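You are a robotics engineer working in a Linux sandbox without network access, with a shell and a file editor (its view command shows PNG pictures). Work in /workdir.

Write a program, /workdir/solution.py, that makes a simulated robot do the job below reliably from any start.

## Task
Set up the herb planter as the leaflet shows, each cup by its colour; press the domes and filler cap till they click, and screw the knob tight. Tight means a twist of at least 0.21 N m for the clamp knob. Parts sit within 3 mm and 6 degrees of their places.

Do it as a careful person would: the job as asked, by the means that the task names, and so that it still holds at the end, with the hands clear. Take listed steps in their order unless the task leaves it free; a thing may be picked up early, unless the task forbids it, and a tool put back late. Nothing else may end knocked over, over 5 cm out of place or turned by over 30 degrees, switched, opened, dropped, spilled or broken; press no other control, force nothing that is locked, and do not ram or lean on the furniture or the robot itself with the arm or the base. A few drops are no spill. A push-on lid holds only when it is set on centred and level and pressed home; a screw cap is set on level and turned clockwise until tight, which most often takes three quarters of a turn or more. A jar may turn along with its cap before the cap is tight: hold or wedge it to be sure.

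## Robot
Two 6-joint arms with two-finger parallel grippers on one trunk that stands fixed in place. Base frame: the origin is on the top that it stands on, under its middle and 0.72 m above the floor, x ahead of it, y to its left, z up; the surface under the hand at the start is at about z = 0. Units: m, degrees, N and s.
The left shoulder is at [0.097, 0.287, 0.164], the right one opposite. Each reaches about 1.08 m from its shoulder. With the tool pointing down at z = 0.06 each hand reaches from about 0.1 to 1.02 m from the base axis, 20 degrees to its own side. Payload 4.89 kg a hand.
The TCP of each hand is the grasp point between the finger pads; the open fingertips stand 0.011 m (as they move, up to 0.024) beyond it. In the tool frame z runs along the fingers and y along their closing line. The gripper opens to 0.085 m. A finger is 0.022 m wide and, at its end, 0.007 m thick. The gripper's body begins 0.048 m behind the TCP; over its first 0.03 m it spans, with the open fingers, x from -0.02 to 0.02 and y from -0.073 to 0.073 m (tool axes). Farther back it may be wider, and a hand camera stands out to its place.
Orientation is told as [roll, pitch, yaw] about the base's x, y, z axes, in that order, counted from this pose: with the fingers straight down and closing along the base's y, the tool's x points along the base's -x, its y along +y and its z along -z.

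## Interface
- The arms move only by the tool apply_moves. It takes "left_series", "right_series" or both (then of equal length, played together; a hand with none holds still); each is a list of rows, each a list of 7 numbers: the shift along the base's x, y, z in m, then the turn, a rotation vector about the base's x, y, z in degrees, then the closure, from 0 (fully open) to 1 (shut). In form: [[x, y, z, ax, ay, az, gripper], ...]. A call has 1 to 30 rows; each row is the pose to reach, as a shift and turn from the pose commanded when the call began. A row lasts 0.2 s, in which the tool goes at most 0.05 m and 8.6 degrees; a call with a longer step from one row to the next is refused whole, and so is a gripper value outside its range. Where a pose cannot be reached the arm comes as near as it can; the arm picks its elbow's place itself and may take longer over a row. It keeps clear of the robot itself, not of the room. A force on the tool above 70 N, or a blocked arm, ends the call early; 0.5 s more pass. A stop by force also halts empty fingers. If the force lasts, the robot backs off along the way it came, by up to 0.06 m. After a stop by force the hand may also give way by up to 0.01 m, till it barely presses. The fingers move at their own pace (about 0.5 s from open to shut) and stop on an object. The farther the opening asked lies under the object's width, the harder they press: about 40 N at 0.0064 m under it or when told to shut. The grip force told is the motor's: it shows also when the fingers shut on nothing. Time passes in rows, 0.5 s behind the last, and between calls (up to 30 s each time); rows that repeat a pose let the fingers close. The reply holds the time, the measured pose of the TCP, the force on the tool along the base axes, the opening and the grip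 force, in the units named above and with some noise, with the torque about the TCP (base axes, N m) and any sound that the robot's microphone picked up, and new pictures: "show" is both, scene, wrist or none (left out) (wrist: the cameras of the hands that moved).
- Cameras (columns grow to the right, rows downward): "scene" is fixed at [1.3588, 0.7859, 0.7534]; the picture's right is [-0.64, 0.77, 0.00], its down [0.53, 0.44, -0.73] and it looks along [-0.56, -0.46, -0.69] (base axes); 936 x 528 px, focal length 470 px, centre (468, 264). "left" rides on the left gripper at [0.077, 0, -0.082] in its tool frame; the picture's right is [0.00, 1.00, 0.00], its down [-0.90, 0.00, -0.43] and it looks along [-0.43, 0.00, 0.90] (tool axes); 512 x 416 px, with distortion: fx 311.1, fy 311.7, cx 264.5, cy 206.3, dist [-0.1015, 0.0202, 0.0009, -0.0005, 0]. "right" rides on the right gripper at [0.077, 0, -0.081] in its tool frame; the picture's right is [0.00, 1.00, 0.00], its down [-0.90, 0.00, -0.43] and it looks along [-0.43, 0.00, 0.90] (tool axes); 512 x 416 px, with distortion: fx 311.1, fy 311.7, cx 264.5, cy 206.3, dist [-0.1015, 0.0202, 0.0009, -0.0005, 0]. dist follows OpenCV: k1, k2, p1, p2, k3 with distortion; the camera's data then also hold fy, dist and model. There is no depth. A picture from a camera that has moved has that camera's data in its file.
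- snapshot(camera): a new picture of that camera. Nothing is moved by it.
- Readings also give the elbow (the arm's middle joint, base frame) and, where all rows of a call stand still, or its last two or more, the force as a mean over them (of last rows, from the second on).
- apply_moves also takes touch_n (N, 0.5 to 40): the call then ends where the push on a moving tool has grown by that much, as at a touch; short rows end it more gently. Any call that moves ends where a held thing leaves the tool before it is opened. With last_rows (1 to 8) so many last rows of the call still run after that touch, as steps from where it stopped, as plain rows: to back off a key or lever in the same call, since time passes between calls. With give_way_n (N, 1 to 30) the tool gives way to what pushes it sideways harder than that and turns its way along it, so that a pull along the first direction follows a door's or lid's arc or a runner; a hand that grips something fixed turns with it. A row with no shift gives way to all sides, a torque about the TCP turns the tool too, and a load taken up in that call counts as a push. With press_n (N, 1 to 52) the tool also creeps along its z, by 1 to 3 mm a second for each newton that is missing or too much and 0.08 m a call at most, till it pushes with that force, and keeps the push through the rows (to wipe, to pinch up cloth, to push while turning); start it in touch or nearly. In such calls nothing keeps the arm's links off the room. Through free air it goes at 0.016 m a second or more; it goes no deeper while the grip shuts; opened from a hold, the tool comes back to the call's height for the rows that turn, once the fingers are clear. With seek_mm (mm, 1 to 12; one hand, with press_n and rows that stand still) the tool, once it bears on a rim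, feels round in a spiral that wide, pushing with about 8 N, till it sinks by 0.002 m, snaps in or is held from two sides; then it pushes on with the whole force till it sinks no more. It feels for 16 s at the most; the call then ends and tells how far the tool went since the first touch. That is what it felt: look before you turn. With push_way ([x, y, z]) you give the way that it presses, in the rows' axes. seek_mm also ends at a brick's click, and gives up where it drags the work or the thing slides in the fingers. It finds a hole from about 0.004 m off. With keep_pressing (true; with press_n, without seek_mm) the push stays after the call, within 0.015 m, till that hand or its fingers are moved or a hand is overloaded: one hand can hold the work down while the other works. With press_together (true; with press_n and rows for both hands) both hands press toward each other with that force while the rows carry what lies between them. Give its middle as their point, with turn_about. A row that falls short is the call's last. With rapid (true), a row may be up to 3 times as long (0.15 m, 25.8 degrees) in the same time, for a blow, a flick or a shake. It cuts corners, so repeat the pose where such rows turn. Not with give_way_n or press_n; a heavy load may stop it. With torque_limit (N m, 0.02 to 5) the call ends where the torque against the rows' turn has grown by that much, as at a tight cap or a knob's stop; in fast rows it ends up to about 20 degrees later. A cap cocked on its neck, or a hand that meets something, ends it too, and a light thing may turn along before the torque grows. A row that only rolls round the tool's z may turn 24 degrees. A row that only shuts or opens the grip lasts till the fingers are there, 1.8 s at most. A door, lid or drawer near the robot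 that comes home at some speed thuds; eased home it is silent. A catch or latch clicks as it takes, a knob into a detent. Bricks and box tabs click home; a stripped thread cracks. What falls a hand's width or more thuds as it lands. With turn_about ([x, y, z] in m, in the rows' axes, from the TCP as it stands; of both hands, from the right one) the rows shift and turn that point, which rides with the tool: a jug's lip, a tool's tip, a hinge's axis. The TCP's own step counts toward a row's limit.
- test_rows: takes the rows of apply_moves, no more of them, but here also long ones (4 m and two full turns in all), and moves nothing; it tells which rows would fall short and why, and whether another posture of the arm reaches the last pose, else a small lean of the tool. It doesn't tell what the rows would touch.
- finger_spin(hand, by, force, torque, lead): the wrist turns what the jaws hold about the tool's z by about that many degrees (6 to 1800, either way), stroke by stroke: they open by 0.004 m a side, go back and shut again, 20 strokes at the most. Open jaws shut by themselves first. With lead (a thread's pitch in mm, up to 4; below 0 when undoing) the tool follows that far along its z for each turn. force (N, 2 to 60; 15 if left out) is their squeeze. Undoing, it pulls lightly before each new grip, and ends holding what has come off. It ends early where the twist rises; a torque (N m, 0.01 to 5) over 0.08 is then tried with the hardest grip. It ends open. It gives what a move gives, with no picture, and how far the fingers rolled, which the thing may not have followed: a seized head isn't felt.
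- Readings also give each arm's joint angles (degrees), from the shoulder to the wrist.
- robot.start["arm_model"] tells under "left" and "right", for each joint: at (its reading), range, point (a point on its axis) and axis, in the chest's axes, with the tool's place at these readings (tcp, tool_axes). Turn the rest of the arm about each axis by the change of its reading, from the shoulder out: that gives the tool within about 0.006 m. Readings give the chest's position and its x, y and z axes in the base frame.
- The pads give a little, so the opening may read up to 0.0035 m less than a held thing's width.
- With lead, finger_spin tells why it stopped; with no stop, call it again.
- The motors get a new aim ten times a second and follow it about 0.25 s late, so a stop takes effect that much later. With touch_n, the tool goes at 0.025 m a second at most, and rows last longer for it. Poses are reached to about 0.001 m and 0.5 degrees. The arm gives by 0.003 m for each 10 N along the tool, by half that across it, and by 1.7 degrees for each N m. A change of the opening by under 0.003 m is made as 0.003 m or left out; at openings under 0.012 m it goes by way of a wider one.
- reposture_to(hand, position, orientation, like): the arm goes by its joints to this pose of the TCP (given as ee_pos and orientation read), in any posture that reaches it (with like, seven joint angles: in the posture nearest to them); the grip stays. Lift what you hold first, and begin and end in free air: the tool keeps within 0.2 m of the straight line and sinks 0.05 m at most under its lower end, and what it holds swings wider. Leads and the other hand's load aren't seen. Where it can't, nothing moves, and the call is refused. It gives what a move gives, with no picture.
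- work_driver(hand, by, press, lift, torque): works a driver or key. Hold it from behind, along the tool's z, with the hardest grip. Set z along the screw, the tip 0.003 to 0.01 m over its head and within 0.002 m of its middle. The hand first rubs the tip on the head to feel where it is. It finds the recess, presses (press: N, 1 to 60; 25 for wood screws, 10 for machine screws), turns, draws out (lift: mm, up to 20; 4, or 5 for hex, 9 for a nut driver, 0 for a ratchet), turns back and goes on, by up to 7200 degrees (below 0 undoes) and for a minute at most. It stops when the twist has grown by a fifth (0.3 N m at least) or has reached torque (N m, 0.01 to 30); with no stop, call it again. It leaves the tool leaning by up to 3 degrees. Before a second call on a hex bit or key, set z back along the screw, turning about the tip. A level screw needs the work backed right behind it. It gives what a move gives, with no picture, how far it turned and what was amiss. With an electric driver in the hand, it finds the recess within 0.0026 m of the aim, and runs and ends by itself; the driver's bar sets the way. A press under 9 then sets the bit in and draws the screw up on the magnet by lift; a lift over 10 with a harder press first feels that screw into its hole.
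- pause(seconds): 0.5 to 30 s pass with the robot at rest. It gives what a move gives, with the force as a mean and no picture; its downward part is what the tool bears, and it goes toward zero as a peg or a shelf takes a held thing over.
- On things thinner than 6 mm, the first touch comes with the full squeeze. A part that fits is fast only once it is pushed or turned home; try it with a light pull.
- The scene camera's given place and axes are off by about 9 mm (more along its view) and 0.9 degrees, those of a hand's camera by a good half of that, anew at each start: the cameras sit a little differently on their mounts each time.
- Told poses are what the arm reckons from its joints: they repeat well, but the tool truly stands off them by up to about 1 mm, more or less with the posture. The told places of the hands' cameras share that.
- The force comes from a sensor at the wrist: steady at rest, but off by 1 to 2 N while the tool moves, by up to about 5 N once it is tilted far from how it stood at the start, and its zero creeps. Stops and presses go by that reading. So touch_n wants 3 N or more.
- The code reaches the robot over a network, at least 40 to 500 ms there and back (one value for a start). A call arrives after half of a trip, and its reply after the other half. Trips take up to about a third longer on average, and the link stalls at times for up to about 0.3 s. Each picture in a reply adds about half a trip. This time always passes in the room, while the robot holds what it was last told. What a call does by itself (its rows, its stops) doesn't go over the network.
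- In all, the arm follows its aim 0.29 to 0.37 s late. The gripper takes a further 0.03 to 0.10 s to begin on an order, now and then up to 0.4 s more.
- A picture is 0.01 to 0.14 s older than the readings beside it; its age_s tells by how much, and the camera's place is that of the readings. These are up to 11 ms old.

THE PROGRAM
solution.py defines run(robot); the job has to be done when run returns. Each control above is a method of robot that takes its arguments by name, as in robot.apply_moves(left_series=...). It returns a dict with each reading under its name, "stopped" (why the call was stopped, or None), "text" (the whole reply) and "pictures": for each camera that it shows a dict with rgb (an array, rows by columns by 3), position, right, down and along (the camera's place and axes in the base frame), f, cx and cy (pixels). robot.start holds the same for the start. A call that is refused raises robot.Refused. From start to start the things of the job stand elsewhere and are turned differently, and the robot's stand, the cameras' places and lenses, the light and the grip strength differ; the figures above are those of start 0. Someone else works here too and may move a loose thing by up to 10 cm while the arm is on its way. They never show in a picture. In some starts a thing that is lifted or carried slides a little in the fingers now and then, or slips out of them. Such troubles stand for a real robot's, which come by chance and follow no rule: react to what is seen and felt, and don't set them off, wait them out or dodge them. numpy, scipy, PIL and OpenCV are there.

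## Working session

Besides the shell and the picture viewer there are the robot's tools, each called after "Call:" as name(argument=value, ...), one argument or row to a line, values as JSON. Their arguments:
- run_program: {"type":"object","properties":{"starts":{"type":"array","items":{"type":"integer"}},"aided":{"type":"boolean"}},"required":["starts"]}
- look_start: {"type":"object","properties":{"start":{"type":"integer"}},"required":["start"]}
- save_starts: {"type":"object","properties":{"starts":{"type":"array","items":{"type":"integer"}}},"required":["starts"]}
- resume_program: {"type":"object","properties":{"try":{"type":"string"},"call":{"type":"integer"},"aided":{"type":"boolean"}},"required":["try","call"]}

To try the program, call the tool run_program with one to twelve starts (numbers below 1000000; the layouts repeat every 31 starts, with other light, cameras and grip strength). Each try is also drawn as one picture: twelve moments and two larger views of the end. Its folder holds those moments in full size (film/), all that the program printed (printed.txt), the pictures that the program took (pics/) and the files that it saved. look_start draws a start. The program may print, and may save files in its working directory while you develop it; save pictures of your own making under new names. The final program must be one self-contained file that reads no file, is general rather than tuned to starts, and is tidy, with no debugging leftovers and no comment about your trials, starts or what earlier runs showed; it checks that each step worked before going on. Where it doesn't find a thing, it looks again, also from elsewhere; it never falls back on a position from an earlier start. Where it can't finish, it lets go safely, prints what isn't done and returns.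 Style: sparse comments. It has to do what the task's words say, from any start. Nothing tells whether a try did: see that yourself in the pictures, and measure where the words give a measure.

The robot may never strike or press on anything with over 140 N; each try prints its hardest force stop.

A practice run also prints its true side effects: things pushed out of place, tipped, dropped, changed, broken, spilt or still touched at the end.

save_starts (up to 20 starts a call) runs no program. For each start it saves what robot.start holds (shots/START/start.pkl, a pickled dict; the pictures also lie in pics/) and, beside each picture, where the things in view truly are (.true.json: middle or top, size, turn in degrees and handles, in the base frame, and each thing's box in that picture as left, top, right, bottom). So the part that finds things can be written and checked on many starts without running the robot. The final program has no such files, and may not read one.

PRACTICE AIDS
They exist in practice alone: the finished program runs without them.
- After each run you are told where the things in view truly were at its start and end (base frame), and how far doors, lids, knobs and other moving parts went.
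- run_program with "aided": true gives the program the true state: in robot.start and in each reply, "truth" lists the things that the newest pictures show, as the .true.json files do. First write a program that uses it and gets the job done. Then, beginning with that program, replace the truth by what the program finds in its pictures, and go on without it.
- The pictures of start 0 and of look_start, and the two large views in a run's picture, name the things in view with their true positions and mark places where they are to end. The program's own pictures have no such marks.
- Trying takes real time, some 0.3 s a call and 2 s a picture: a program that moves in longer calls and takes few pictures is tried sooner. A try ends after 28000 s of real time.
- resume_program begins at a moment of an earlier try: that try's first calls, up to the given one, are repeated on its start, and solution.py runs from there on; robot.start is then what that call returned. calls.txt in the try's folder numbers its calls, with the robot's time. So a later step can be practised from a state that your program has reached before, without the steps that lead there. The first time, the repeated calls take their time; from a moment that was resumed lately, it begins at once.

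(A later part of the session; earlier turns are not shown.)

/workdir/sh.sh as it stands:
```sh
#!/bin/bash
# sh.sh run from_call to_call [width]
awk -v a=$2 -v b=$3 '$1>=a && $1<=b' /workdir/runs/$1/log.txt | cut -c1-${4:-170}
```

Call:
run_program(
  starts=[124,125,126,127,128,129,130,131,132,133,134,135],
)

```text
start 124: the program ran to its end; ended at 1507 s after 663 calls; force stops 0; side effects: none; picture: runs/017_start124/film.png
truly, at the start (base frame, m): planter tank middle [0.583, 0.348, 0.04], turned 46.0 degrees; water pump middle [1.01, 0.69, 0.029], turned -10.0 degrees; planter deck middle [0.365, 0.098, 0.023], turned 52.0 degrees; purple pod cup middle [0.888, 0.524, 0.036], turned 45.0 degrees; seed pellet middle [0.893, 0.307, 0.039], turned 89.0 degrees; yellow pod cup middle [0.782, 0.444, 0.036], turned -34.0 degrees; seed pellet middle [0.895, 0.423, 0.039], turned 45.0 degrees; orange pod cup middle [1.055, 0.546, 0.018], turned -41.0 degrees; seed pellet middle [0.941, 0.47, 0.039], turned 45.0 degrees; blue pod cup middle [0.841, 0.477, 0.036], turned 45.0 degrees; seed pellet middle [0.884, 0.243, 0.031], turned -64.0 degrees; level stick middle [0.876, 0.707, 0.007], turned -39.0 degrees; lamp post middle [0.502, 0.103, 0.108], turned 52.0 degrees; grow lamp middle [0.471, -0.01, 0.017], turned 52.0 degrees; clear dome middle [0.801, 0.313, 0.018], turned 103.0 degrees; clear dome middle [1.128, 0.564, 0.018], turned -163.0 degrees
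truly, at the end (base frame, m): planter tank middle [0.532, 0.275, 0.04], turned 37.0 degrees; planter deck middle [0.541, 0.261, 0.087], turned 37.0 degrees; purple pod cup middle [0.491, 0.183, 0.065], turned 26.0 degrees; seed pellet middle [0.622, 0.132, 0.02], turned 60.0 degrees; yellow pod cup middle [0.63, 0.29, 0.065], turned -42.0 degrees; seed pellet middle [0.452, 0.233, 0.072], turned 38.0 degrees; orange pod cup middle [0.615, 0.136, 0.021], turned 60.0 degrees; seed pellet middle [0.49, 0.183, 0.072], turned 24.0 degrees; blue pod cup middle [0.452, 0.233, 0.065], turned 8.0 degrees; seed pellet middle [0.631, 0.289, 0.072], turned -56.0 degrees; level stick middle [0.876, 0.707, 0.007], turned -39.0 degrees; lamp post middle [0.474, 0.074, 0.108], turned 54.0 degrees; grow lamp middle [0.449, -0.039, 0.017], turned 54.0 degrees; clear dome middle [0.649, 0.116, 0.021], turned 60.0 degrees; clear dome middle [0.63, 0.29, 0.104], turned 24.0 degrees; clear dome middle [0.452, 0.233, 0.104], turned 92.0 degrees
Not done: dome, stick, cap, post, lamp, knob

start 125: the program ran to its end; ended at 1254 s after 635 calls; force stops 0; side effects: none; picture: runs/017_start125/film.png
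truly, at the start (base frame, m): planter tank middle [0.498, 0.332, 0.04], turned 40.0 degrees; water pump middle [0.745, 0.227, 0.029], turned 32.0 degrees; planter deck middle [0.211, 0.111, 0.023], turned -155.0 degrees; purple pod cup middle [0.799, 0.508, 0.036], turned 49.0 degrees; seed pellet middle [0.927, 0.49, 0.039], turned -13.0 degrees; yellow pod cup middle [0.682, 0.405, 0.036], turned 127.0 degrees; seed pellet middle [0.813, 0.408, 0.039], turned 49.0 degrees; orange pod cup middle [0.799, 0.633, 0.036], turned -156.0 degrees; seed pellet middle [0.856, 0.458, 0.039], turned 49.0 degrees; blue pod cup middle [0.77, 0.448, 0.036], turned 77.0 degrees; seed pellet middle [0.929, 0.644, 0.031], turned 106.0 degrees; level stick middle [0.64, 0.497, 0.012], turned 23.0 degrees; lamp post middle [0.424, 0.095, 0.108], turned 45.0 degrees; grow lamp middle [0.407, -0.067, 0.017], turned -141.0 degrees; clear dome middle [0.587, 0.193, 0.018], turned -173.0 degrees; clear dome middle [0.865, 0.362, 0.026], turned 49.0 degrees
truly, at the end (base frame, m): planter tank middle [0.497, 0.334, 0.04], turned 40.0 degrees; planter deck middle [0.509, 0.321, 0.087], turned 40.0 degrees; purple pod cup middle [0.462, 0.24, 0.065], turned 74.0 degrees; seed pellet middle [0.596, 0.353, 0.072], turned -23.0 degrees; yellow pod cup middle [0.597, 0.354, 0.065], turned 49.0 degrees; seed pellet middle [0.423, 0.29, 0.072], turned 49.0 degrees; orange pod cup middle [0.556, 0.402, 0.065], turned -160.0 degrees; seed pellet middle [0.557, 0.402, 0.072], turned 57.0 degrees; blue pod cup middle [0.421, 0.289, 0.065], turned 49.0 degrees; seed pellet middle [0.461, 0.24, 0.072], turned 86.0 degrees; level stick middle [0.511, 0.265, 0.061], turned 15.0 degrees; lamp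 post middle [0.452, 0.386, 0.12], turned 40.0 degrees; grow lamp middle [0.483, 0.348, 0.198], turned 39.0 degrees; clear dome middle [0.421, 0.289, 0.104], turned -162.0 degrees; clear dome middle [0.597, 0.354, 0.104], turned 55.0 degrees; clear dome middle [0.556, 0.402, 0.104], turned -20.0 degrees
Done.

start 126: the program ran to its end; ended at 1303 s after 650 calls; force stops 0; side effects: none; picture: runs/017_start126/film.png
truly, at the start (base frame, m): planter tank middle [0.501, 0.412, 0.04], turned 45.0 degrees; water pump middle [0.692, 0.523, 0.037], turned 25.0 degrees; planter deck middle [0.214, 0.189, 0.022], turned -142.0 degrees; purple pod cup middle [0.817, 0.595, 0.036], turned 45.0 degrees; seed pellet middle [0.745, 0.26, 0.031], turned -49.0 degrees; yellow pod cup middle [0.69, 0.417, 0.028], turned -136.0 degrees; seed pellet middle [0.824, 0.494, 0.039], turned 45.0 degrees; orange pod cup middle [0.864, 0.641, 0.036], turned 45.0 degrees; seed pellet middle [0.871, 0.541, 0.039], turned 45.0 degrees; blue pod cup middle [0.77, 0.548, 0.036], turned 45.0 degrees; seed pellet middle [0.817, 0.318, 0.031], turned 130.0 degrees; level stick middle [0.942, 0.444, 0.012], turned 45.0 degrees; lamp post middle [0.444, 0.158, 0.108], turned 46.0 degrees; grow lamp middle [0.403, 0.049, 0.017], turned 46.0 degrees; clear dome middle [1.056, 0.598, 0.018], turned 108.0 degrees; clear dome middle [0.567, 0.211, 0.018], turned 89.0 degrees
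truly, at the end (base frame, m): planter tank middle [0.501, 0.412, 0.04], turned 45.0 degrees; planter deck middle [0.514, 0.4, 0.087], turned 45.0 degrees; purple pod cup middle [0.474, 0.316, 0.065], turned 44.0 degrees; seed pellet middle [0.429, 0.361, 0.072], turned -37.0 degrees; yellow pod cup middle [0.599, 0.439, 0.065], turned -121.0 degrees; seed pellet middle [0.598, 0.44, 0.072], turned 45.0 degrees; orange pod cup middle [0.554, 0.485, 0.065], turned 43.0 degrees; seed pellet middle [0.474, 0.316, 0.072], turned 29.0 degrees; blue pod cup middle [0.429, 0.361, 0.065], turned 14.0 degrees; seed pellet middle [0.555, 0.484, 0.072], turned 146.0 degrees; level stick middle [0.733, 0.33, 0.007], turned -88.0 degrees; lamp post middle [0.444, 0.158, 0.108], turned 46.0 degrees; grow lamp middle [0.403, 0.049, 0.017], turned 46.0 degrees; clear dome middle [0.474, 0.316, 0.104], turned 143.0 degrees; clear dome middle [0.429, 0.361, 0.104], turned 90.0 degrees; clear dome middle [0.599, 0.439, 0.104], turned -158.0 degrees
Not done: stick, post, lamp, knob

start 127: the program ran to its end; ended at 1123 s after 526 calls; force stops 0; side effects: none; picture: runs/017_start127/film.png
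truly, at the start (base frame, m): planter tank middle [0.545, 0.357, 0.04], turned 45.0 degrees; water pump middle [0.929, 0.324, 0.037], turned 110.0 degrees; planter deck middle [0.3, 0.076, 0.023], turned 7.0 degrees; purple pod cup middle [0.888, 0.524, 0.036], turned 45.0 degrees; seed pellet middle [0.847, 0.722, 0.031], turned -135.0 degrees; yellow pod cup middle [0.729, 0.404, 0.019], turned 87.0 degrees; seed pellet middle [0.895, 0.423, 0.039], turned 45.0 degrees; orange pod cup middle [1.0, 0.612, 0.028], turned -96.0 degrees; seed pellet middle [0.941, 0.47, 0.039], turned 45.0 degrees; blue pod cup middle [0.842, 0.464, 0.036], turned -67.0 degrees; seed pellet middle [1.089, 0.596, 0.031], turned 129.0 degrees; level stick middle [1.043, 0.403, 0.011], turned 61.0 degrees; lamp post middle [0.522, 0.055, 0.108], turned 41.0 degrees; grow lamp middle [0.47, -0.05, 0.017], turned 41.0 degrees; clear dome middle [0.681, 0.275, 0.018], turned -159.0 degrees; clear dome middle [0.782, 0.222, 0.018], turned 0.0 degrees
truly, at the end (base frame, m): planter tank middle [0.545, 0.357, 0.04], turned 45.0 degrees; planter deck middle [0.558, 0.345, 0.087], turned 45.0 degrees; purple pod cup middle [0.518, 0.26, 0.065], turned -30.0 degrees; seed pellet middle [0.597, 0.43, 0.072], turned -150.0 degrees; yellow pod cup middle [0.644, 0.385, 0.065], turned 105.0 degrees; seed pellet middle [0.475, 0.305, 0.072], turned 40.0 degrees; orange pod cup middle [0.598, 0.43, 0.065], turned -67.0 degrees; seed pellet middle [0.644, 0.386, 0.072], turned 46.0 degrees; blue pod cup middle [0.475, 0.305, 0.065], turned -87.0 degrees; seed pellet middle [0.518, 0.26, 0.072], turned 137.0 degrees; level stick middle [0.565, 0.289, 0.061], turned -120.0 degrees; lamp post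 middle [0.496, 0.406, 0.12], turned 45.0 degrees; grow lamp middle [0.53, 0.371, 0.198], turned 44.0 degrees; clear dome middle [0.475, 0.305, 0.104], turned -174.0 degrees; clear dome middle [0.598, 0.43, 0.104], turned -4.0 degrees; clear dome middle [0.644, 0.385, 0.104], turned 5.0 degrees
Done.

start 128: the program ran to its end; ended at 1210 s after 578 calls; force stops 0; side effects: none; picture: runs/017_start128/film.png
truly, at the start (base frame, m): planter tank middle [0.571, 0.338, 0.04], turned 46.0 degrees; water pump middle [0.696, 0.475, 0.037], turned 134.0 degrees; planter deck middle [0.321, 0.041, 0.023], turned -137.0 degrees; purple pod cup middle [0.881, 0.523, 0.036], turned 45.0 degrees; seed pellet middle [0.905, 0.686, 0.031], turned 161.0 degrees; yellow pod cup middle [0.787, 0.43, 0.036], turned 45.0 degrees; seed pellet middle [0.888, 0.423, 0.039], turned 45.0 degrees; orange pod cup middle [1.012, 0.674, 0.028], turned -10.0 degrees; seed pellet middle [0.935, 0.47, 0.039], turned 45.0 degrees; blue pod cup middle [0.834, 0.477, 0.036], turned 45.0 degrees; seed pellet middle [0.886, 0.345, 0.039], turned -176.0 degrees; level stick middle [0.839, 0.693, 0.007], turned -37.0 degrees; lamp post middle [0.51, 0.086, 0.108], turned 58.0 degrees; grow lamp middle [0.492, -0.03, 0.017], turned 58.0 degrees; clear dome middle [0.698, 0.198, 0.018], turned -32.0 degrees; clear dome middle [0.953, 0.295, 0.018], turned -5.0 degrees
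truly, at the end (base frame, m): planter tank middle [0.571, 0.338, 0.04], turned 46.0 degrees; planter deck middle [0.584, 0.327, 0.087], turned 46.0 degrees; purple pod cup middle [0.547, 0.241, 0.065], turned -29.0 degrees; seed pellet middle [0.547, 0.241, 0.072], turned 134.0 degrees; yellow pod cup middle [0.668, 0.368, 0.065], turned 76.0 degrees; seed pellet middle [0.498, 0.286, 0.072], turned 46.0 degrees; orange pod cup middle [0.622, 0.413, 0.065], turned -167.0 degrees; seed pellet middle [0.669, 0.368, 0.072], turned 29.0 degrees; blue pod cup middle [0.499, 0.286, 0.065], turned 16.0 degrees; seed pellet middle [0.621, 0.414, 0.072], turned -159.0 degrees; level stick middle [0.592, 0.272, 0.061], turned -142.0 degrees; lamp post middle [0.522, 0.386, 0.12], turned 136.0 degrees; grow lamp middle [0.557, 0.352, 0.198], turned 45.0 degrees; clear dome middle [0.499, 0.286, 0.104], turned 14.0 degrees; clear dome middle [0.668, 0.368, 0.104], turned 12.0 degrees; clear dome middle [0.622, 0.413, 0.104], turned 154.0 degrees
Done.

start 129: the program ran to its end; ended at 1396 s after 681 calls; force stops 0; side effects: none; picture: runs/017_start129/film.png
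truly, at the start (base frame, m): planter tank middle [0.531, 0.311, 0.04], turned 44.0 degrees; water pump middle [0.95, 0.68, 0.029], turned 143.0 degrees; planter deck middle [0.267, 0.088, 0.023], turned -35.0 degrees; purple pod cup middle [0.852, 0.488, 0.036], turned 45.0 degrees; seed pellet middle [0.787, 0.368, 0.039], turned -15.0 degrees; yellow pod cup middle [0.695, 0.283, 0.028], turned -39.0 degrees; seed pellet middle [0.859, 0.388, 0.039], turned 45.0 degrees; orange pod cup middle [0.899, 0.535, 0.036], turned 45.0 degrees; seed pellet middle [0.906, 0.435, 0.039], turned 45.0 degrees; blue pod cup middle [0.805, 0.442, 0.036], turned 45.0 degrees; seed pellet middle [0.945, 0.297, 0.031], turned 0.0 degrees; level stick middle [0.974, 0.334, 0.012], turned 173.0 degrees; lamp post middle [0.471, 0.051, 0.108], turned 47.0 degrees; grow lamp middle [0.486, -0.075, 0.022], turned 42.0 degrees; clear dome middle [0.834, 0.258, 0.024], turned -60.0 degrees; clear dome middle [0.75, 0.235, 0.018], turned 153.0 degrees
truly, at the end (base frame, m): planter tank middle [0.531, 0.311, 0.04], turned 44.0 degrees; planter deck middle [0.543, 0.3, 0.087], turned 44.0 degrees; purple pod cup middle [0.502, 0.216, 0.065], turned 14.0 degrees; seed pellet middle [0.457, 0.262, 0.072], turned -29.0 degrees; yellow pod cup middle [0.629, 0.338, 0.065], turned -26.0 degrees; seed pellet middle [0.585, 0.383, 0.072], turned 43.0 degrees; orange pod cup middle [0.584, 0.384, 0.065], turned 44.0 degrees; seed pellet middle [0.629, 0.338, 0.072], turned 43.0 degrees; blue pod cup middle [0.457, 0.262, 0.065], turned 14.0 degrees; seed pellet middle [0.502, 0.216, 0.072], turned -35.0 degrees; level stick middle [0.549, 0.245, 0.061], turned -156.0 degrees; lamp post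 middle [0.483, 0.361, 0.12], turned 44.0 degrees; grow lamp middle [0.516, 0.325, 0.198], turned 42.0 degrees; clear dome middle [0.457, 0.262, 0.104], turned -62.0 degrees; clear dome middle [0.502, 0.216, 0.104], turned 170.0 degrees; clear dome middle [0.584, 0.384, 0.104], turned -10.0 degrees
Done.

start 130: the program ran to its end; ended at 1170 s after 536 calls; force stops 0; side effects: none; picture: runs/017_start130/film.png
truly, at the start (base frame, m): planter tank middle [0.571, 0.341, 0.04], turned 35.0 degrees; water pump middle [0.725, 0.298, 0.029], turned -137.0 degrees; planter deck middle [0.339, 0.111, 0.023], turned -153.0 degrees; purple pod cup middle [0.888, 0.524, 0.036], turned 45.0 degrees; seed pellet middle [0.828, 0.261, 0.031], turned 50.0 degrees; yellow pod cup middle [0.773, 0.423, 0.036], turned -135.0 degrees; seed pellet middle [0.895, 0.423, 0.039], turned 45.0 degrees; orange pod cup middle [0.69, 0.693, 0.028], turned 141.0 degrees; seed pellet middle [0.941, 0.47, 0.039], turned 45.0 degrees; blue pod cup middle [0.841, 0.477, 0.036], turned 45.0 degrees; seed pellet middle [0.963, 0.658, 0.031], turned -164.0 degrees; level stick middle [0.784, 0.33, 0.007], turned 19.0 degrees; lamp post middle [0.535, 0.069, 0.108], turned 46.0 degrees; grow lamp middle [0.492, -0.04, 0.017], turned 46.0 degrees; clear dome middle [0.883, 0.339, 0.026], turned 36.0 degrees; clear dome middle [0.632, 0.147, 0.018], turned -110.0 degrees
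truly, at the end (base frame, m): planter tank middle [0.572, 0.342, 0.04], turned 35.0 degrees; planter deck middle [0.582, 0.329, 0.087], turned 35.0 degrees; purple pod cup middle [0.528, 0.252, 0.065], turned 4.0 degrees; seed pellet middle [0.492, 0.305, 0.072], turned 54.0 degrees; yellow pod cup middle [0.672, 0.352, 0.065], turned -129.0 degrees; seed pellet middle [0.635, 0.405, 0.072], turned 50.0 degrees; orange pod cup middle [0.636, 0.405, 0.065], turned 130.0 degrees; seed pellet middle [0.673, 0.352, 0.072], turned 39.0 degrees; blue pod cup middle [0.492, 0.305, 0.065], turned 64.0 degrees; seed pellet middle [0.527, 0.252, 0.072], turned 169.0 degrees; level stick middle [0.579, 0.274, 0.061], turned 94.0 degrees; lamp post middle [0.533, 0.398, 0.12], turned 35.0 degrees; grow lamp middle [0.559, 0.357, 0.198], turned 32.0 degrees; clear dome middle [0.672, 0.352, 0.104], turned 16.0 degrees; clear dome middle [0.492, 0.305, 0.104], turned -121.0 degrees; clear dome middle [0.636, 0.405, 0.104], turned -178.0 degrees
Done.

start 131: the program ran to its end; ended at 1101 s after 537 calls; force stops 0; side effects: none; picture: runs/017_start131/film.png
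truly, at the start (base frame, m): planter tank middle [0.522, 0.341, 0.04], turned -40.0 degrees; water pump middle [0.735, 0.559, 0.037], turned -153.0 degrees; planter deck middle [0.326, 0.148, 0.023], turned 39.0 degrees; purple pod cup middle [0.843, 0.544, 0.036], turned 45.0 degrees; seed pellet middle [0.711, 0.231, 0.031], turned -100.0 degrees; yellow pod cup middle [0.75, 0.451, 0.036], turned 45.0 degrees; seed pellet middle [0.85, 0.443, 0.039], turned 45.0 degrees; orange pod cup middle [0.815, 0.835, 0.028], turned -178.0 degrees; seed pellet middle [0.897, 0.49, 0.039], turned 45.0 degrees; blue pod cup middle [0.796, 0.497, 0.036], turned 45.0 degrees; seed pellet middle [0.942, 0.392, 0.039], turned -104.0 degrees; level stick middle [0.73, 0.356, 0.007], turned 44.0 degrees; lamp post middle [0.46, 0.123, 0.108], turned 39.0 degrees; grow lamp middle [0.406, 0.019, 0.017], turned 39.0 degrees; clear dome middle [0.617, 0.141, 0.018], turned -161.0 degrees; clear dome middle [0.719, 0.136, 0.018], turned -26.0 degrees
truly, at the end (base frame, m): planter tank middle [0.522, 0.341, 0.04], turned -40.0 degrees; planter deck middle [0.511, 0.328, 0.087], turned -40.0 degrees; purple pod cup middle [0.424, 0.361, 0.065], turned 95.0 degrees; seed pellet middle [0.464, 0.411, 0.072], turned -81.0 degrees; yellow pod cup middle [0.557, 0.247, 0.065], turned 79.0 degrees; seed pellet middle [0.599, 0.295, 0.072], turned 36.0 degrees; orange pod cup middle [0.599, 0.295, 0.065], turned 141.0 degrees; seed pellet middle [0.557, 0.246, 0.072], turned 11.0 degrees; blue pod cup middle [0.464, 0.41, 0.065], turned 50.0 degrees; seed pellet middle [0.424, 0.361, 0.072], turned -100.0 degrees; level stick middle [0.457, 0.316, 0.061], turned 154.0 degrees; lamp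 post middle [0.566, 0.394, 0.12], turned 50.0 degrees; grow lamp middle [0.533, 0.357, 0.198], turned -42.0 degrees; clear dome middle [0.464, 0.41, 0.104], turned -96.0 degrees; clear dome middle [0.599, 0.295, 0.104], turned 38.0 degrees; clear dome middle [0.424, 0.361, 0.104], turned 77.0 degrees
Done.

start 132: the program ran to its end; ended at 1120 s after 546 calls; force stops 0; side effects: none; picture: runs/017_start132/film.png
truly, at the start (base frame, m): planter tank middle [0.543, 0.352, 0.04], turned 44.0 degrees; water pump middle [0.706, 0.286, 0.029], turned -127.0 degrees; planter deck middle [0.301, 0.055, 0.023], turned 78.0 degrees; purple pod cup middle [0.881, 0.512, 0.036], turned 45.0 degrees; seed pellet middle [0.885, 0.606, 0.039], turned 147.0 degrees; yellow pod cup middle [0.8, 0.386, 0.036], turned 153.0 degrees; seed pellet middle [0.889, 0.412, 0.039], turned 45.0 degrees; orange pod cup middle [0.981, 0.719, 0.028], turned -174.0 degrees; seed pellet middle [0.935, 0.459, 0.039], turned 45.0 degrees; blue pod cup middle [0.835, 0.465, 0.036], turned 45.0 degrees; seed pellet middle [0.784, 0.727, 0.031], turned -77.0 degrees; level stick middle [0.765, 0.336, 0.007], turned 180.0 degrees; lamp post middle [0.524, 0.057, 0.108], turned 45.0 degrees; grow lamp middle [0.48, -0.052, 0.017], turned 45.0 degrees; clear dome middle [0.791, 0.257, 0.018], turned 172.0 degrees; clear dome middle [0.646, 0.117, 0.018], turned 150.0 degrees
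truly, at the end (base frame, m): planter tank middle [0.543, 0.352, 0.04], turned 44.0 degrees; planter deck middle [0.556, 0.34, 0.087], turned 44.0 degrees; purple pod cup middle [0.515, 0.256, 0.065], turned -31.0 degrees; seed pellet middle [0.641, 0.378, 0.072], turned 124.0 degrees; yellow pod cup middle [0.641, 0.379, 0.065], turned -148.0 degrees; seed pellet middle [0.597, 0.423, 0.072], turned 49.0 degrees; orange pod cup middle [0.597, 0.423, 0.065], turned 141.0 degrees; seed pellet middle [0.515, 0.255, 0.072], turned 28.0 degrees; blue pod cup middle [0.47, 0.302, 0.065], turned 14.0 degrees; seed pellet middle [0.47, 0.302, 0.072], turned -107.0 degrees; level stick middle [0.561, 0.284, 0.061], turned -136.0 degrees; lamp post middle [0.495, 0.401, 0.12], turned 44.0 degrees; grow lamp middle [0.527, 0.365, 0.198], turned 42.0 degrees; clear dome middle [0.515, 0.256, 0.104], turned -144.0 degrees; clear dome middle [0.597, 0.423, 0.104], turned 179.0 degrees; clear dome middle [0.47, 0.302, 0.104], turned -14.0 degrees
Done.

start 133: the program ran to its end; ended at 1352 s after 570 calls; force stops 0; side effects: none; picture: runs/017_start133/film.png
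truly, at the start (base frame, m): planter tank middle [0.549, 0.483, 0.04], turned 42.0 degrees; water pump middle [0.573, 0.283, 0.029], turned 146.0 degrees; planter deck middle [0.263, 0.182, 0.023], turned -109.0 degrees; purple pod cup middle [0.852, 0.63, 0.036], turned 45.0 degrees; seed pellet middle [0.69, 0.445, 0.031], turned -41.0 degrees; yellow pod cup middle [0.829, 0.444, 0.036], turned 152.0 degrees; seed pellet middle [0.859, 0.529, 0.039], turned 45.0 degrees; orange pod cup middle [0.919, 0.791, 0.028], turned 71.0 degrees; seed pellet middle [0.906, 0.576, 0.039], turned 45.0 degrees; blue pod cup middle [0.806, 0.583, 0.036], turned 45.0 degrees; seed pellet middle [0.837, 0.873, 0.031], turned -154.0 degrees; level stick middle [0.759, 0.468, 0.011], turned 2.0 degrees; lamp post middle [0.48, 0.227, 0.108], turned 52.0 degrees; grow lamp middle [0.45, 0.114, 0.017], turned 52.0 degrees; clear dome middle [0.687, 0.201, 0.018], turned 68.0 degrees; clear dome middle [0.88, 0.399, 0.026], turned 159.0 degrees
truly, at the end (base frame, m): planter tank middle [0.548, 0.483, 0.04], turned 42.0 degrees; planter deck middle [0.56, 0.472, 0.087], turned 42.0 degrees; purple pod cup middle [0.516, 0.389, 0.065], turned 42.0 degrees; seed pellet middle [0.474, 0.436, 0.072], turned -43.0 degrees; yellow pod cup middle [0.646, 0.507, 0.065], turned 163.0 degrees; seed pellet middle [0.604, 0.553, 0.072], turned 57.0 degrees; orange pod cup middle [0.604, 0.554, 0.065], turned 69.0 degrees; seed pellet middle [0.647, 0.507, 0.072], turned 37.0 degrees; blue pod cup middle [0.474, 0.436, 0.065], turned 47.0 degrees; seed pellet middle [0.517, 0.389, 0.072], turned 173.0 degrees; level stick middle [0.564, 0.417, 0.061], turned -93.0 degrees; lamp post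 middle [0.502, 0.534, 0.12], turned 132.0 degrees; grow lamp middle [0.534, 0.498, 0.198], turned 41.0 degrees; clear dome middle [0.474, 0.436, 0.104], turned 51.0 degrees; clear dome middle [0.646, 0.507, 0.104], turned 171.0 degrees; clear dome middle [0.604, 0.554, 0.104], turned 90.0 degrees
Done.

start 134: the program ran to its end; ended at 1215 s after 533 calls; force stops 0; side effects: none; picture: runs/017_start134/film.png
truly, at the start (base frame, m): planter tank middle [0.561, 0.347, 0.04], turned 45.0 degrees; water pump middle [0.832, 0.698, 0.029], turned -18.0 degrees; planter deck middle [0.369, 0.113, 0.023], turned 34.0 degrees; purple pod cup middle [0.888, 0.524, 0.036], turned 45.0 degrees; seed pellet middle [0.716, 0.139, 0.031], turned 98.0 degrees; yellow pod cup middle [0.696, 0.541, 0.019], turned -86.0 degrees; seed pellet middle [0.895, 0.423, 0.039], turned 45.0 degrees; orange pod cup middle [0.959, 0.588, 0.036], turned -30.0 degrees; seed pellet middle [0.941, 0.47, 0.039], turned 45.0 degrees; blue pod cup middle [0.841, 0.477, 0.036], turned 45.0 degrees; seed pellet middle [1.025, 0.492, 0.039], turned -163.0 degrees; level stick middle [0.77, 0.569, 0.012], turned 88.0 degrees; lamp post middle [0.5, 0.074, 0.108], turned 34.0 degrees; grow lamp middle [0.436, -0.024, 0.017], turned 34.0 degrees; clear dome middle [1.014, 0.417, 0.026], turned 2.0 degrees; clear dome middle [0.873, 0.226, 0.018], turned -130.0 degrees
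truly, at the end (base frame, m): planter tank middle [0.561, 0.347, 0.04], turned 45.0 degrees; planter deck middle [0.574, 0.334, 0.087], turned 45.0 degrees; purple pod cup middle [0.536, 0.25, 0.065], turned -29.0 degrees; seed pellet middle [0.491, 0.294, 0.072], turned 114.0 degrees; yellow pod cup middle [0.658, 0.374, 0.065], turned -80.0 degrees; seed pellet middle [0.613, 0.419, 0.072], turned 48.0 degrees; orange pod cup middle [0.614, 0.419, 0.065], turned -90.0 degrees; seed pellet middle [0.659, 0.375, 0.072], turned 44.0 degrees; blue pod cup middle [0.49, 0.294, 0.065], turned 15.0 degrees; seed pellet middle [0.535, 0.25, 0.072], turned -179.0 degrees; level stick middle [0.581, 0.279, 0.061], turned -104.0 degrees; lamp post middle [0.512, 0.395, 0.12], turned 45.0 degrees; grow lamp middle [0.546, 0.36, 0.198], turned 44.0 degrees; clear dome middle [0.658, 0.374, 0.104], turned 29.0 degrees; clear dome middle [0.614, 0.419, 0.104], turned -131.0 degrees; clear dome middle [0.536, 0.25, 0.104], turned -45.0 degrees
Done.

start 135: the program ran to its end; ended at 1492 s after 711 calls; force stops 0; side effects: none; picture: runs/017_start135/film.png
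truly, at the start (base frame, m): planter tank middle [0.579, 0.364, 0.04], turned 40.0 degrees; water pump middle [0.965, 0.425, 0.037], turned -137.0 degrees; planter deck middle [0.352, 0.119, 0.023], turned 56.0 degrees; purple pod cup middle [0.888, 0.524, 0.036], turned 45.0 degrees; seed pellet middle [0.827, 0.614, 0.039], turned -96.0 degrees; yellow pod cup middle [0.651, 0.583, 0.028], turned 8.0 degrees; seed pellet middle [0.895, 0.423, 0.039], turned 45.0 degrees; orange pod cup middle [1.022, 0.585, 0.019], turned 143.0 degrees; seed pellet middle [0.941, 0.47, 0.039], turned 45.0 degrees; blue pod cup middle [0.841, 0.477, 0.036], turned 45.0 degrees; seed pellet middle [1.119, 0.504, 0.031], turned -18.0 degrees; level stick middle [1.006, 0.627, 0.007], turned -19.0 degrees; lamp post middle [0.517, 0.118, 0.108], turned 52.0 degrees; grow lamp middle [0.486, 0.005, 0.017], turned 52.0 degrees; clear dome middle [0.973, 0.318, 0.022], turned -175.0 degrees; clear dome middle [0.821, 0.799, 0.018], turned -90.0 degrees
truly, at the end (base frame, m): planter tank middle [0.579, 0.364, 0.04], turned 40.0 degrees; planter deck middle [0.592, 0.351, 0.087], turned 40.0 degrees; purple pod cup middle [0.546, 0.27, 0.065], turned -35.0 degrees; seed pellet middle [0.504, 0.318, 0.072], turned -113.0 degrees; yellow pod cup middle [0.68, 0.384, 0.065], turned -12.0 degrees; seed pellet middle [0.638, 0.433, 0.072], turned 47.0 degrees; orange pod cup middle [0.638, 0.433, 0.065], turned 138.0 degrees; seed pellet middle [0.679, 0.384, 0.072], turned 52.0 degrees; blue pod cup middle [0.504, 0.319, 0.065], turned 10.0 degrees; seed pellet middle [0.546, 0.27, 0.072], turned -4.0 degrees; level stick middle [0.594, 0.296, 0.061], turned -20.0 degrees; lamp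 post middle [0.535, 0.417, 0.12], turned 40.0 degrees; grow lamp middle [0.566, 0.379, 0.198], turned 39.0 degrees; clear dome middle [0.68, 0.384, 0.104], turned 162.0 degrees; clear dome middle [0.546, 0.27, 0.104], turned -112.0 degrees; clear dome middle [0.504, 0.319, 0.104], turned 59.0 degrees
Done.
```

```bash
cd /workdir && for s in runs/017_*; do echo == $s; grep -E "spin|twist|undo|down knob|END" $s/log.txt | tail -5 | cut -c1-150; done
```

```text
== runs/017_start124
663 1507s END cpu 155
== runs/017_start125
627 1189s spin 1620.0 left 2.4 q -33 w 29.7 [-1. 25.  0.] [ 1.8 -0.1 -0.6] None
629 1232s spin 2160.0 left 1.4 q -32 w 29.0 [-5. 10. -1.] [1.  0.1 0. ] None
631 1246s spin 2168.0 left 1.8 q -44 w 29.7 [-7. 21.  0.] [1.4 0.4 0.1] the twist at the wrist rose to the torque asked for
632 1248s twist {} -2.6 [-12.  16.  15.] [ 0.6  1.1 -0.9] stopped in row 6 (left hand): the torque grew by the amount asked; the commanded pose is now
635 1254s END cpu 65
== runs/017_start126
650 1303s END cpu 177
== runs/017_start127
518 1061s spin 1620.0 left 1.2 q -31 w 29.6 [-1. -7. -2.] [-0.3  0.1  0. ] None
520 1102s spin 2160.0 left -0.6 q -31 w 30.0 [-11.  -5.  -1.] [0.  0.7 0. ] None
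522 1116s spin 2169.0 left -0.4 q -46 w 29.2 [ 0. -3.  2.] [-0.1  0.1  0.2] the twist at the wrist rose to the torque asked for
523 1118s twist {} -1.2 [ 2. -3. 10.] [-0.6  0.4 -0.1] stopped in row 4 (left hand): the torque grew by the amount asked; the commanded pose is now th
526 1123s END cpu 72
== runs/017_start128
570 1113s spin 1080.0 left 3.6 q -86 w 29.2 [-1. -8. -3.] [-0.8  0.4  1. ] None
572 1153s spin 1620.0 left 2.7 q -86 w 29.2 [ 1.  7. -1.] [0.5 0.2 1.6] None
574 1203s spin 2109.0 left 0.9 q -27 w 28.8 [-1. -2.  0.] [-0.2  0.1  1.4] the twist at the wrist rose to the torque asked for
575 1204s twist {} -1.4 [-3.  5.  9.] [-0.3  0.4  1.4] stopped in row 4 (left hand): the torque grew by the amount asked; the commanded pose is now th
578 1210s END cpu 72
== runs/017_start129
652 1296s spin 1620.0 left 3.8 q -94 w 29.2 [4. 0. 3.] [-0.1 -0.3 -0.3] None
654 1338s spin 2160.0 left 1.9 q -94 w 29.6 [9. 7. 1.] [ 0.4 -0.4  0.5] None
656 1351s spin 2168.0 left 1.8 q -109 w 29.2 [-5. -2.  3.] [-0.1  0.   0.4] the twist at the wrist rose to the torque asked for
657 1352s twist {} -1.5 [  5. -10.  17.] [-1.3  0.5 -0.5] stopped in row 5 (left hand): the torque grew by the amount asked; the commanded pose is now
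681 1396s END cpu 122
== runs/017_start130
528 1073s spin 1080.0 left 4.5 q -16 w 29.5 [-3.  3.  2.] [0.1 0.1 2.9] None
530 1115s spin 1620.0 left 2.8 q -16 w 29.5 [ 3. -6.  1.] [-0.1 -0.3  0.9] None
532 1163s spin 2122.0 left 1.5 q -17 w 28.8 [-2. -3.  2.] [-0.1 -0.1  0.6] the twist at the wrist rose to the torque asked for
533 1165s twist {} -1.4 [-1. -3.  6.] [-0.7  0.4  0.4] stopped in row 5 (left hand): the torque grew by the amount asked; the commanded pose is now th
536 1170s END cpu 78
== runs/017_start131
529 1040s spin 1620.0 left 2.0 q -112 w 29.6 [ 7. 11.  2.] [ 0.5 -0.8 -0.1] None
531 1080s spin 2160.0 left 1.0 q -112 w 29.6 [16.  8.  2.] [ 0.5 -1.2  0. ] None
533 1093s spin 2160.0 left 1.3 q -117 w 29.2 [18.  5.  1.] [ 0.5 -1.2  0.5] the twist at the wrist rose to the torque asked for
534 1094s twist {} -1.4 [15. 10. 11.] [1.  0.  0.1] stopped in row 4 (left hand): the torque grew by the amount asked; the commanded pose is now the m
537 1101s END cpu 58
== runs/017_start132
522 1024s spin 1620.0 left 3.4 q -92 w 29.5 [-1.  9. -5.] [0.7 0.2 0.3] None
524 1065s spin 2160.0 left 1.2 q -91 w 29.3 [ 5.  9. -2.] [ 0.7 -0.1  0.2] None
526 1078s spin 2169.0 left 1.5 q -111 w 29.3 [ 5.  7. -2.] [ 0.4 -0.4  0.5] the twist at the wrist rose to the torque asked for
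527 1081s twist {} -3.5 [-3.  3. 11.] [-0.2  1.1  0.6] stopped in row 7 (left hand): the torque grew by the amount asked; the commanded pose is now th
546 1120s END cpu 73
== runs/017_start133
562 1283s spin 1620.0 left 2.6 q -32 w 30.1 [  0. -27.  -2.] [-1.9  0.4  1.1] None
564 1328s spin 2160.0 left 1.3 q -31 w 30.1 [-11. -18.  -2.] [-1.2  0.8  1. ] None
566 1342s spin 2160.0 left 1.5 q -36 w 30.1 [-11. -26.   1.] [-1.5  0.7  1.4] the twist at the wrist rose to the torque asked for
567 1345s twist {} -1.7 [-11. -24.  16.] [-2.3  1.6  0.6] stopped in row 5 (left hand): the torque grew by the amount asked; the commanded pose is now
570 1352s END cpu 66
== runs/017_start134
525 1150s spin 1620.0 left 2.8 q 17 w 30.1 [ 2. -3.  1.] [-0.2 -0.1 -0.3] None
527 1194s spin 2160.0 left 1.2 q 17 w 30.1 [ 8. -7.  1.] [-0.8  0.3  0.1] None
529 1207s spin 2161.0 left 1.5 q 10 w 30.1 [3. 1. 1.] [ 0.4 -0.2  0.1] the twist at the wrist rose to the torque asked for
530 1209s twist {} -1.6 [10. -4. 18.] [-1.   0.3 -0.2] stopped in row 4 (left hand): the torque grew by the amount asked; the commanded pose is now th
533 1214s END cpu 81
== runs/017_start135
703 1426s spin 1620.0 left 4.7 q -27 w 30.0 [ -3. -10.   2.] [-0.6  0.2  0.3] None
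705 1470s spin 2160.0 left 3.3 q -27 w 30.0 [ 6. -5.  0.] [ 0.  -0.6  0.1] None
707 1484s spin 2169.0 left 3.5 q -43 w 30.0 [ -3. -10.   1.] [-0.5  0.1  0.2] the twist at the wrist rose to the torque asked for
708 1486s twist {} -1.0 [ -3. -12.  17.] [-1.7  1.1  0.4] stopped in row 4 (left hand): the torque grew by the amount asked; the commanded pose is now
711 1492s END cpu 93
```

```bash
cd /workdir && for s in runs/017_*; do echo == $s; awk '/==== STEP/{st=$5" "$6} /MISHAP|thud|pop|Traceback|make_way|look_for/{print "  ["st"] "$0}' $s/log.txt | cut -c1-150 | head -24; done
```

```text
== runs/017_start124
  [0 pump] 32 92s MISHAP advance NoWay 
  [0 pump] 33 95s make_way ['pump'] 1 [70.7 70.7  0. ]
  [10 dome] 292 659s MISHAP advance Mishap the dome is gone
  [10 dome] 299 673s look_for dome [(array([0.5, 0.3, 0.1]), np.float64(0.27139709833135356))]
  [12 dome] 387 868s MISHAP advance Mishap the dome has swung in the fingers
  [13 dome] 453 1014s MISHAP advance Mishap the dome isn't gripped well
  [13 dome] 458 1025s MISHAP advance Mishap the dome is gone
  [13 dome] 465 1039s look_for dome [(array([0.7, 0.4, 0.1]), np.float64(0.5538177101549596))]
  [13 dome] 472 1061s MISHAP advance Mishap the dome isn't gripped well
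  [13 dome] 480 1083s MISHAP advance Mishap the dome isn't gripped well
  [13 dome] 488 1103s MISHAP advance Mishap the dome isn't gripped well
  [13 dome] 496 1124s MISHAP advance Mishap the dome isn't gripped well
  [13 dome] 504 1146s MISHAP advance Mishap the dome isn't gripped well
  [13 dome] 512 1168s MISHAP advance Mishap the dome isn't gripped well
  [13 dome] 530 1213s MISHAP advance Mishap the planter isn't where it was
  [13 dome] 550 1258s MISHAP advance Mishap the dome has slid in the fingers
  [13 dome] 553 1266s MISHAP advance Mishap the dome has swung in the fingers
== runs/017_start125
  [1 deck] 127 218s MISHAP advance Mishap the deck doesn't go in
  [1 deck] 185 296s MISHAP advance Mishap the deck doesn't go in
== runs/017_start126
== runs/017_start127
== runs/017_start128
  [18 knob] 558 1018s MISHAP advance Mishap the knob doesn't go in
== runs/017_start129
  [0 pump] 32 78s MISHAP advance NoWay 
  [0 pump] 33 80s make_way ['knob', 'pump'] 0 None
  [0 pump] 35 88s MISHAP advance NoWay 
  [0 pump] 36 90s make_way ['pump'] 0 None
  [0 pump] 38 98s MISHAP advance NoWay 
  [0 pump] 39 100s make_way ['pump'] 1 [28.3 28.3 -0. ]
  [10 dome] 278 525s MISHAP advance Mishap the dome isn't gripped well
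  [15 cap] 474 881s MISHAP advance Mishap the cap has slid in the fingers
  [15 cap] 491 910s MISHAP advance Mishap the cap has slid in the fingers
  [18 knob] 665 1366s MISHAP restore_leaflet Mishap the leaflet isn't where it was seen
  [18 knob] 672 1378s MISHAP restore_leaflet Mishap the leaflet isn't where it was seen
  [18 knob] 679 1390s MISHAP restore_leaflet Mishap the leaflet isn't where it was seen
== runs/017_start130
== runs/017_start131
  [14 stick] 394 688s MISHAP advance Mishap the stick has slid in the fingers
  [15 cap] 417 729s MISHAP advance Slip the cap slipped out
  [15 cap] 425 741s look_for cap [(array([0.6, 0.8, 0. ]), np.float64(0.8727123416092697))]
== runs/017_start132
  [3 orange] 91 174s MISHAP advance NoWay 
  [3 orange] 92 177s make_way ['orange'] 1 [28.3 28.3 -0. ]
== runs/017_start133
  [1 deck] 125 254s MISHAP advance Mishap the deck doesn't go in
  [2 blue] 146 291s MISHAP advance Mishap the blue isn't gripped well
== runs/017_start134
  [0 pump] 37 96s MISHAP advance Mishap the pump isn't gripped well
  [10 dome] 286 577s MISHAP advance Mishap the dome has slid in the fingers
== runs/017_start135
  [12 dome] 333 664s MISHAP advance NoWay 
  [12 dome] 334 668s make_way ['dome'] 0 None
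  [13 dome] 376 751s MISHAP advance NoWay 
  [13 dome] 377 754s make_way ['dome'] 0 None
  [16 post] 569 1090s MISHAP advance Mishap the post doesn't go in
  [16 post] 640 1192s MISHAP advance Mishap the post doesn't go in
```

```bash
cd /workdir && grep -h heard runs/017_*/log.txt | awk '{print $4,$5}' | sort | uniq -c; ./sh.sh 017_start124 0 75 150 | head -50; echo ...; ./sh.sh 017_start124 286 300 150;  echo ...; ./sh.sh 017_start124 440 560 150 | grep -v "hold " | head -70
```

```text
     58 30 left
     58 snap 
30 58s mount [4.9 1.2 0.2] [('dome', 0.32)] 23
30 58s ==== STEP 0 pump cpu 33
32 92s sight pump [ 0.   0.  -0.2] tilt 0 score 0.70
32 92s MISHAP advance NoWay 
33 95s make_way ['pump'] 1 [70.7 70.7  0. ]
37 107s leaflet True [-3.5  1.9 -0. ] 0.10951171040863272 0.5441955796627449
40 117s leaflet grip 0.0032 [-0.3 -1.  -1.6] [ 0.1 -0.5  0.2]
41 121s leaflet carried 0.0029 [-0.1 -0.5 -4.4] [0.1 0.  0.1]
48 132s track leaflet 0.43 [(array([ 2. , -1.6, -0. ]), 0, 0.46)]
48 132s leaflet True [ 3.1  3.  -0. ] 1.9016995758267328 0.4332380911738009
50 138s sight pump [-0.4 -0.4  0. ] tilt 0 score 0.67
52 142s sight pump [ 0.2  0.1 -0. ] tilt 0 score 0.67
55 151s grip pump tilt 23 direct False w 32.0/32.0 [-0.6 -0.  -0. ] [ 0.1  0.1 -1. ] 33.6
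56 153s resting [5]
58 157s hold pump [ 0.3  0.1 -0.4] 0.0 0.63 [ 0.7  0.1 -1. ] -0.1 0.67
60 162s stopped touch
60 162s aside pump [709.9 630.    0. ] tilt 0 tool 22 [0.2 0.6 0.4]
64 172s sight pump [ 0.4 -0.5 -0.4] tilt 0 score 0.52
66 176s sight pump [-0.1 -0.1 -0. ] tilt 0 score 0.55
69 185s grip pump tilt 0 direct True w 43.9/44.0 [0.3 0.1 0.3] [0.3 0.2 0.2] 33.8
72 191s hold pump [-0.3  0.  -0.3] 0.1 0.68 [ 0.1  0.1 -1.2] -0.5 0.72
72 191s anchor tank [-0.2 -0.4  0.4] -0.06 0.81
75 195s hold pump [ 0.   0.  -0.1] -0.1 0.67 [5.5 0.1 1. ] 6.2 0.54
75 195s anchor tank [0.2 0.4 0.1] 0.01 0.83
...
287 651s down pellet left -0.7 [-1.2  0.3] [-0.5  0.5  1.2] [-0.1 -0.1  0. ] 33.2
290 655s confirm pellet [-0.7 -0.2 -0.3] tilt 0.5 yaw -0.0 0.57
290 655s ==== STEP 10 dome cpu 57
292 659s track dome 0.13 [(array([153.3,  21.9,  63.9]), 6, 0.38)]
292 659s MISHAP advance Mishap the dome is gone
299 673s look_for dome [(array([0.5, 0.3, 0.1]), np.float64(0.27139709833135356))]
...
448 999s track dome 0.33 [(array([-54.4, -51.7,   1.3]), 0, 0.3)]
448 999s sight dome [-2.7  1.4  0.5] tilt 1 score 0.33
450 1005s track dome 0.35 []
450 1005s sight dome [-2.  -2.  -0.3] tilt 1 score 0.35
453 1014s grip dome tilt 1 direct True w 38.9/42.8 [-0.2  0.4 -0.1] [-0.3  0.3  1.8] 0.1
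453 1014s MISHAP advance Mishap the dome isn't gripped well
456 1020s track dome 0.40 [(array([-45.4, -46.9,   1. ]), 0, 0.28)]
456 1020s sight dome [ 0.1 -0.2  1. ] tilt 0 score 0.40
458 1025s track dome 0.40 []
458 1025s MISHAP advance Mishap the dome is gone
465 1039s look_for dome [(array([0.7, 0.4, 0.1]), np.float64(0.5538177101549596))]
467 1046s track dome 0.36 []
467 1046s sight dome [2.2 0.9 0.7] tilt 1 score 0.36
467 1046s track deck 0.45 [(array([ 9.7, -8.2, -0. ]), 0, 0.47)]
469 1052s track dome 0.40 []
469 1052s sight dome [ 1.1  0.1 -0.7] tilt 0 score 0.40
472 1061s grip dome tilt 0 direct True w 38.9/42.8 [ 0.8  0.1 -0. ] [-0.1  0.3  1.6] 0.0
472 1061s MISHAP advance Mishap the dome isn't gripped well
475 1066s track dome 0.47 []
475 1066s sight dome [ 1.1 -0.4 -0. ] tilt 0 score 0.47
475 1066s track deck 0.45 [(array([ 9.3, -9.1, -0. ]), 0, 0.46)]
477 1072s track dome 0.44 [(array([-67.3, -62.3,   0. ]), 0, 0.29)]
477 1072s sight dome [-0.1  0.2 -0. ] tilt 0 score 0.44
480 1083s grip dome tilt 0 direct True w 39.2/42.8 [0.4 0.2 0.5] [-0.2  0.6  1.7] 0.1
480 1083s MISHAP advance Mishap the dome isn't gripped well
483 1088s sight dome [ 1.  -0.7  0. ] tilt 0 score 0.53
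483 1088s track deck 0.43 [(array([-35.1,  31.3,  -0. ]), 0, 0.34)]
485 1093s track dome 0.46 [(array([-11.6,  -2.6,   5.4]), 136, 0.46)]
485 1093s sight dome [-0.5 -0.  -0. ] tilt 0 score 0.46
488 1103s grip dome tilt 0 direct True w 38.3/42.8 [0.  0.2 0.3] [-0.1  0.3  1.5] 0.1
488 1103s MISHAP advance Mishap the dome isn't gripped well
491 1109s track dome 0.47 [(array([ -97.9, -104.6,    5.3]), 19, 0.28)]
491 1109s sight dome [ 0.9 -0.4  0. ] tilt 0 score 0.47
493 1114s track dome 0.45 [(array([-67.2, -59.8,  -0. ]), 0, 0.27)]
493 1114s sight dome [-0.8  0.  -0. ] tilt 0 score 0.45
496 1124s grip dome tilt 0 direct True w 39.2/42.8 [ 0.2  0.3 -0.2] [0.  0.6 1.7] 0.0
496 1124s MISHAP advance Mishap the dome isn't gripped well
499 1130s track dome 0.44 [(array([ -97.6, -105.2,    5.2]), 20, 0.3)]
499 1130s sight dome [1.2 0.  0. ] tilt 0 score 0.44
499 1130s track deck 0.42 [(array([-34.8,  31.2,  -0. ]), 0, 0.32)]
501 1136s track dome 0.44 []
501 1136s sight dome [-1.6 -0.9 -0.6] tilt 2 score 0.44
504 1146s grip dome tilt 2 direct True w 38.3/42.8 [-0.2 -0.   0.4] [-0.3  0.5  1.9] 0.0
504 1146s MISHAP advance Mishap the dome isn't gripped well
507 1152s track dome 0.47 [(array([-108.3, -116. ,    4.5]), 90, 0.26)]
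507 1152s sight dome [0.6 0.1 0.6] tilt 0 score 0.47
509 1158s track dome 0.45 [(array([-66.4, -60. ,  -0.7]), 0, 0.35)]
509 1158s sight dome [ 0.1 -0.4  0. ] tilt 0 score 0.45
512 1168s grip dome tilt 0 direct True w 39.2/42.8 [ 0.1 -0.3  0.2] [-0.2  0.5  1.8] 0.0
512 1168s MISHAP advance Mishap the dome isn't gripped well
515 1173s track dome 0.44 [(array([ -97.6, -104.3,    5.1]), 20, 0.31)]
515 1173s sight dome [ 0.3  0.4 -0. ] tilt 0 score 0.44
515 1173s track deck 0.37 [(array([ 9.6, -9.3, -0. ]), 0, 0.47)]
517 1179s track dome 0.38 [(array([-67.8,  45. ,  -0. ]), 0, 0.72)]
517 1179s sight dome [-67.8  45.   -0. ] tilt 0 score 0.72
519 1186s sight dome [ 0.1 -1.   0. ] tilt 0 score 0.69
522 1194s grip dome tilt 0 direct True w 43.6/42.8 [-0.1 -0.4 -0.1] [-0.2  0.1  1.8] 19.3
525 1200s anchor deck [-0.2  0.1  0. ] -0.01 0.16
525 1200s anchor tank [-0.1  0.   0. ] -0.08 0.14
525 1200s host purple [-0.  0.  0.] 0.00 0.06
530 1213s track deck 0.27 [(array([-64.9, -65.1,   0. ]), 0, 0.78)]
530 1213s MISHAP advance Mishap the planter isn't where it was
531 1217s resting [5]
535 1227s stopped touch
535 1227s aside dome [734.9 355.    0. ] tilt 0 tool 2 [-0.9  0.9 18.9]
537 1231s ==== STEP 13 dome cpu 132
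539 1234s track dome 0.07 [(array([ 30.6, -12.8, -18.9]), 0, 0.6)]
539 1234s sight dome [ 30.6 -12.8 -18.9] tilt 0 score 0.60
541 1238s sight dome [-0.3  0.1  0. ] tilt 0 score 0.54
544 1247s grip dome tilt 0 direct True w 41.6/42.8 [ 0.7 -0.1  0.6] [-0.2  0.2  1.6] 9.5
```

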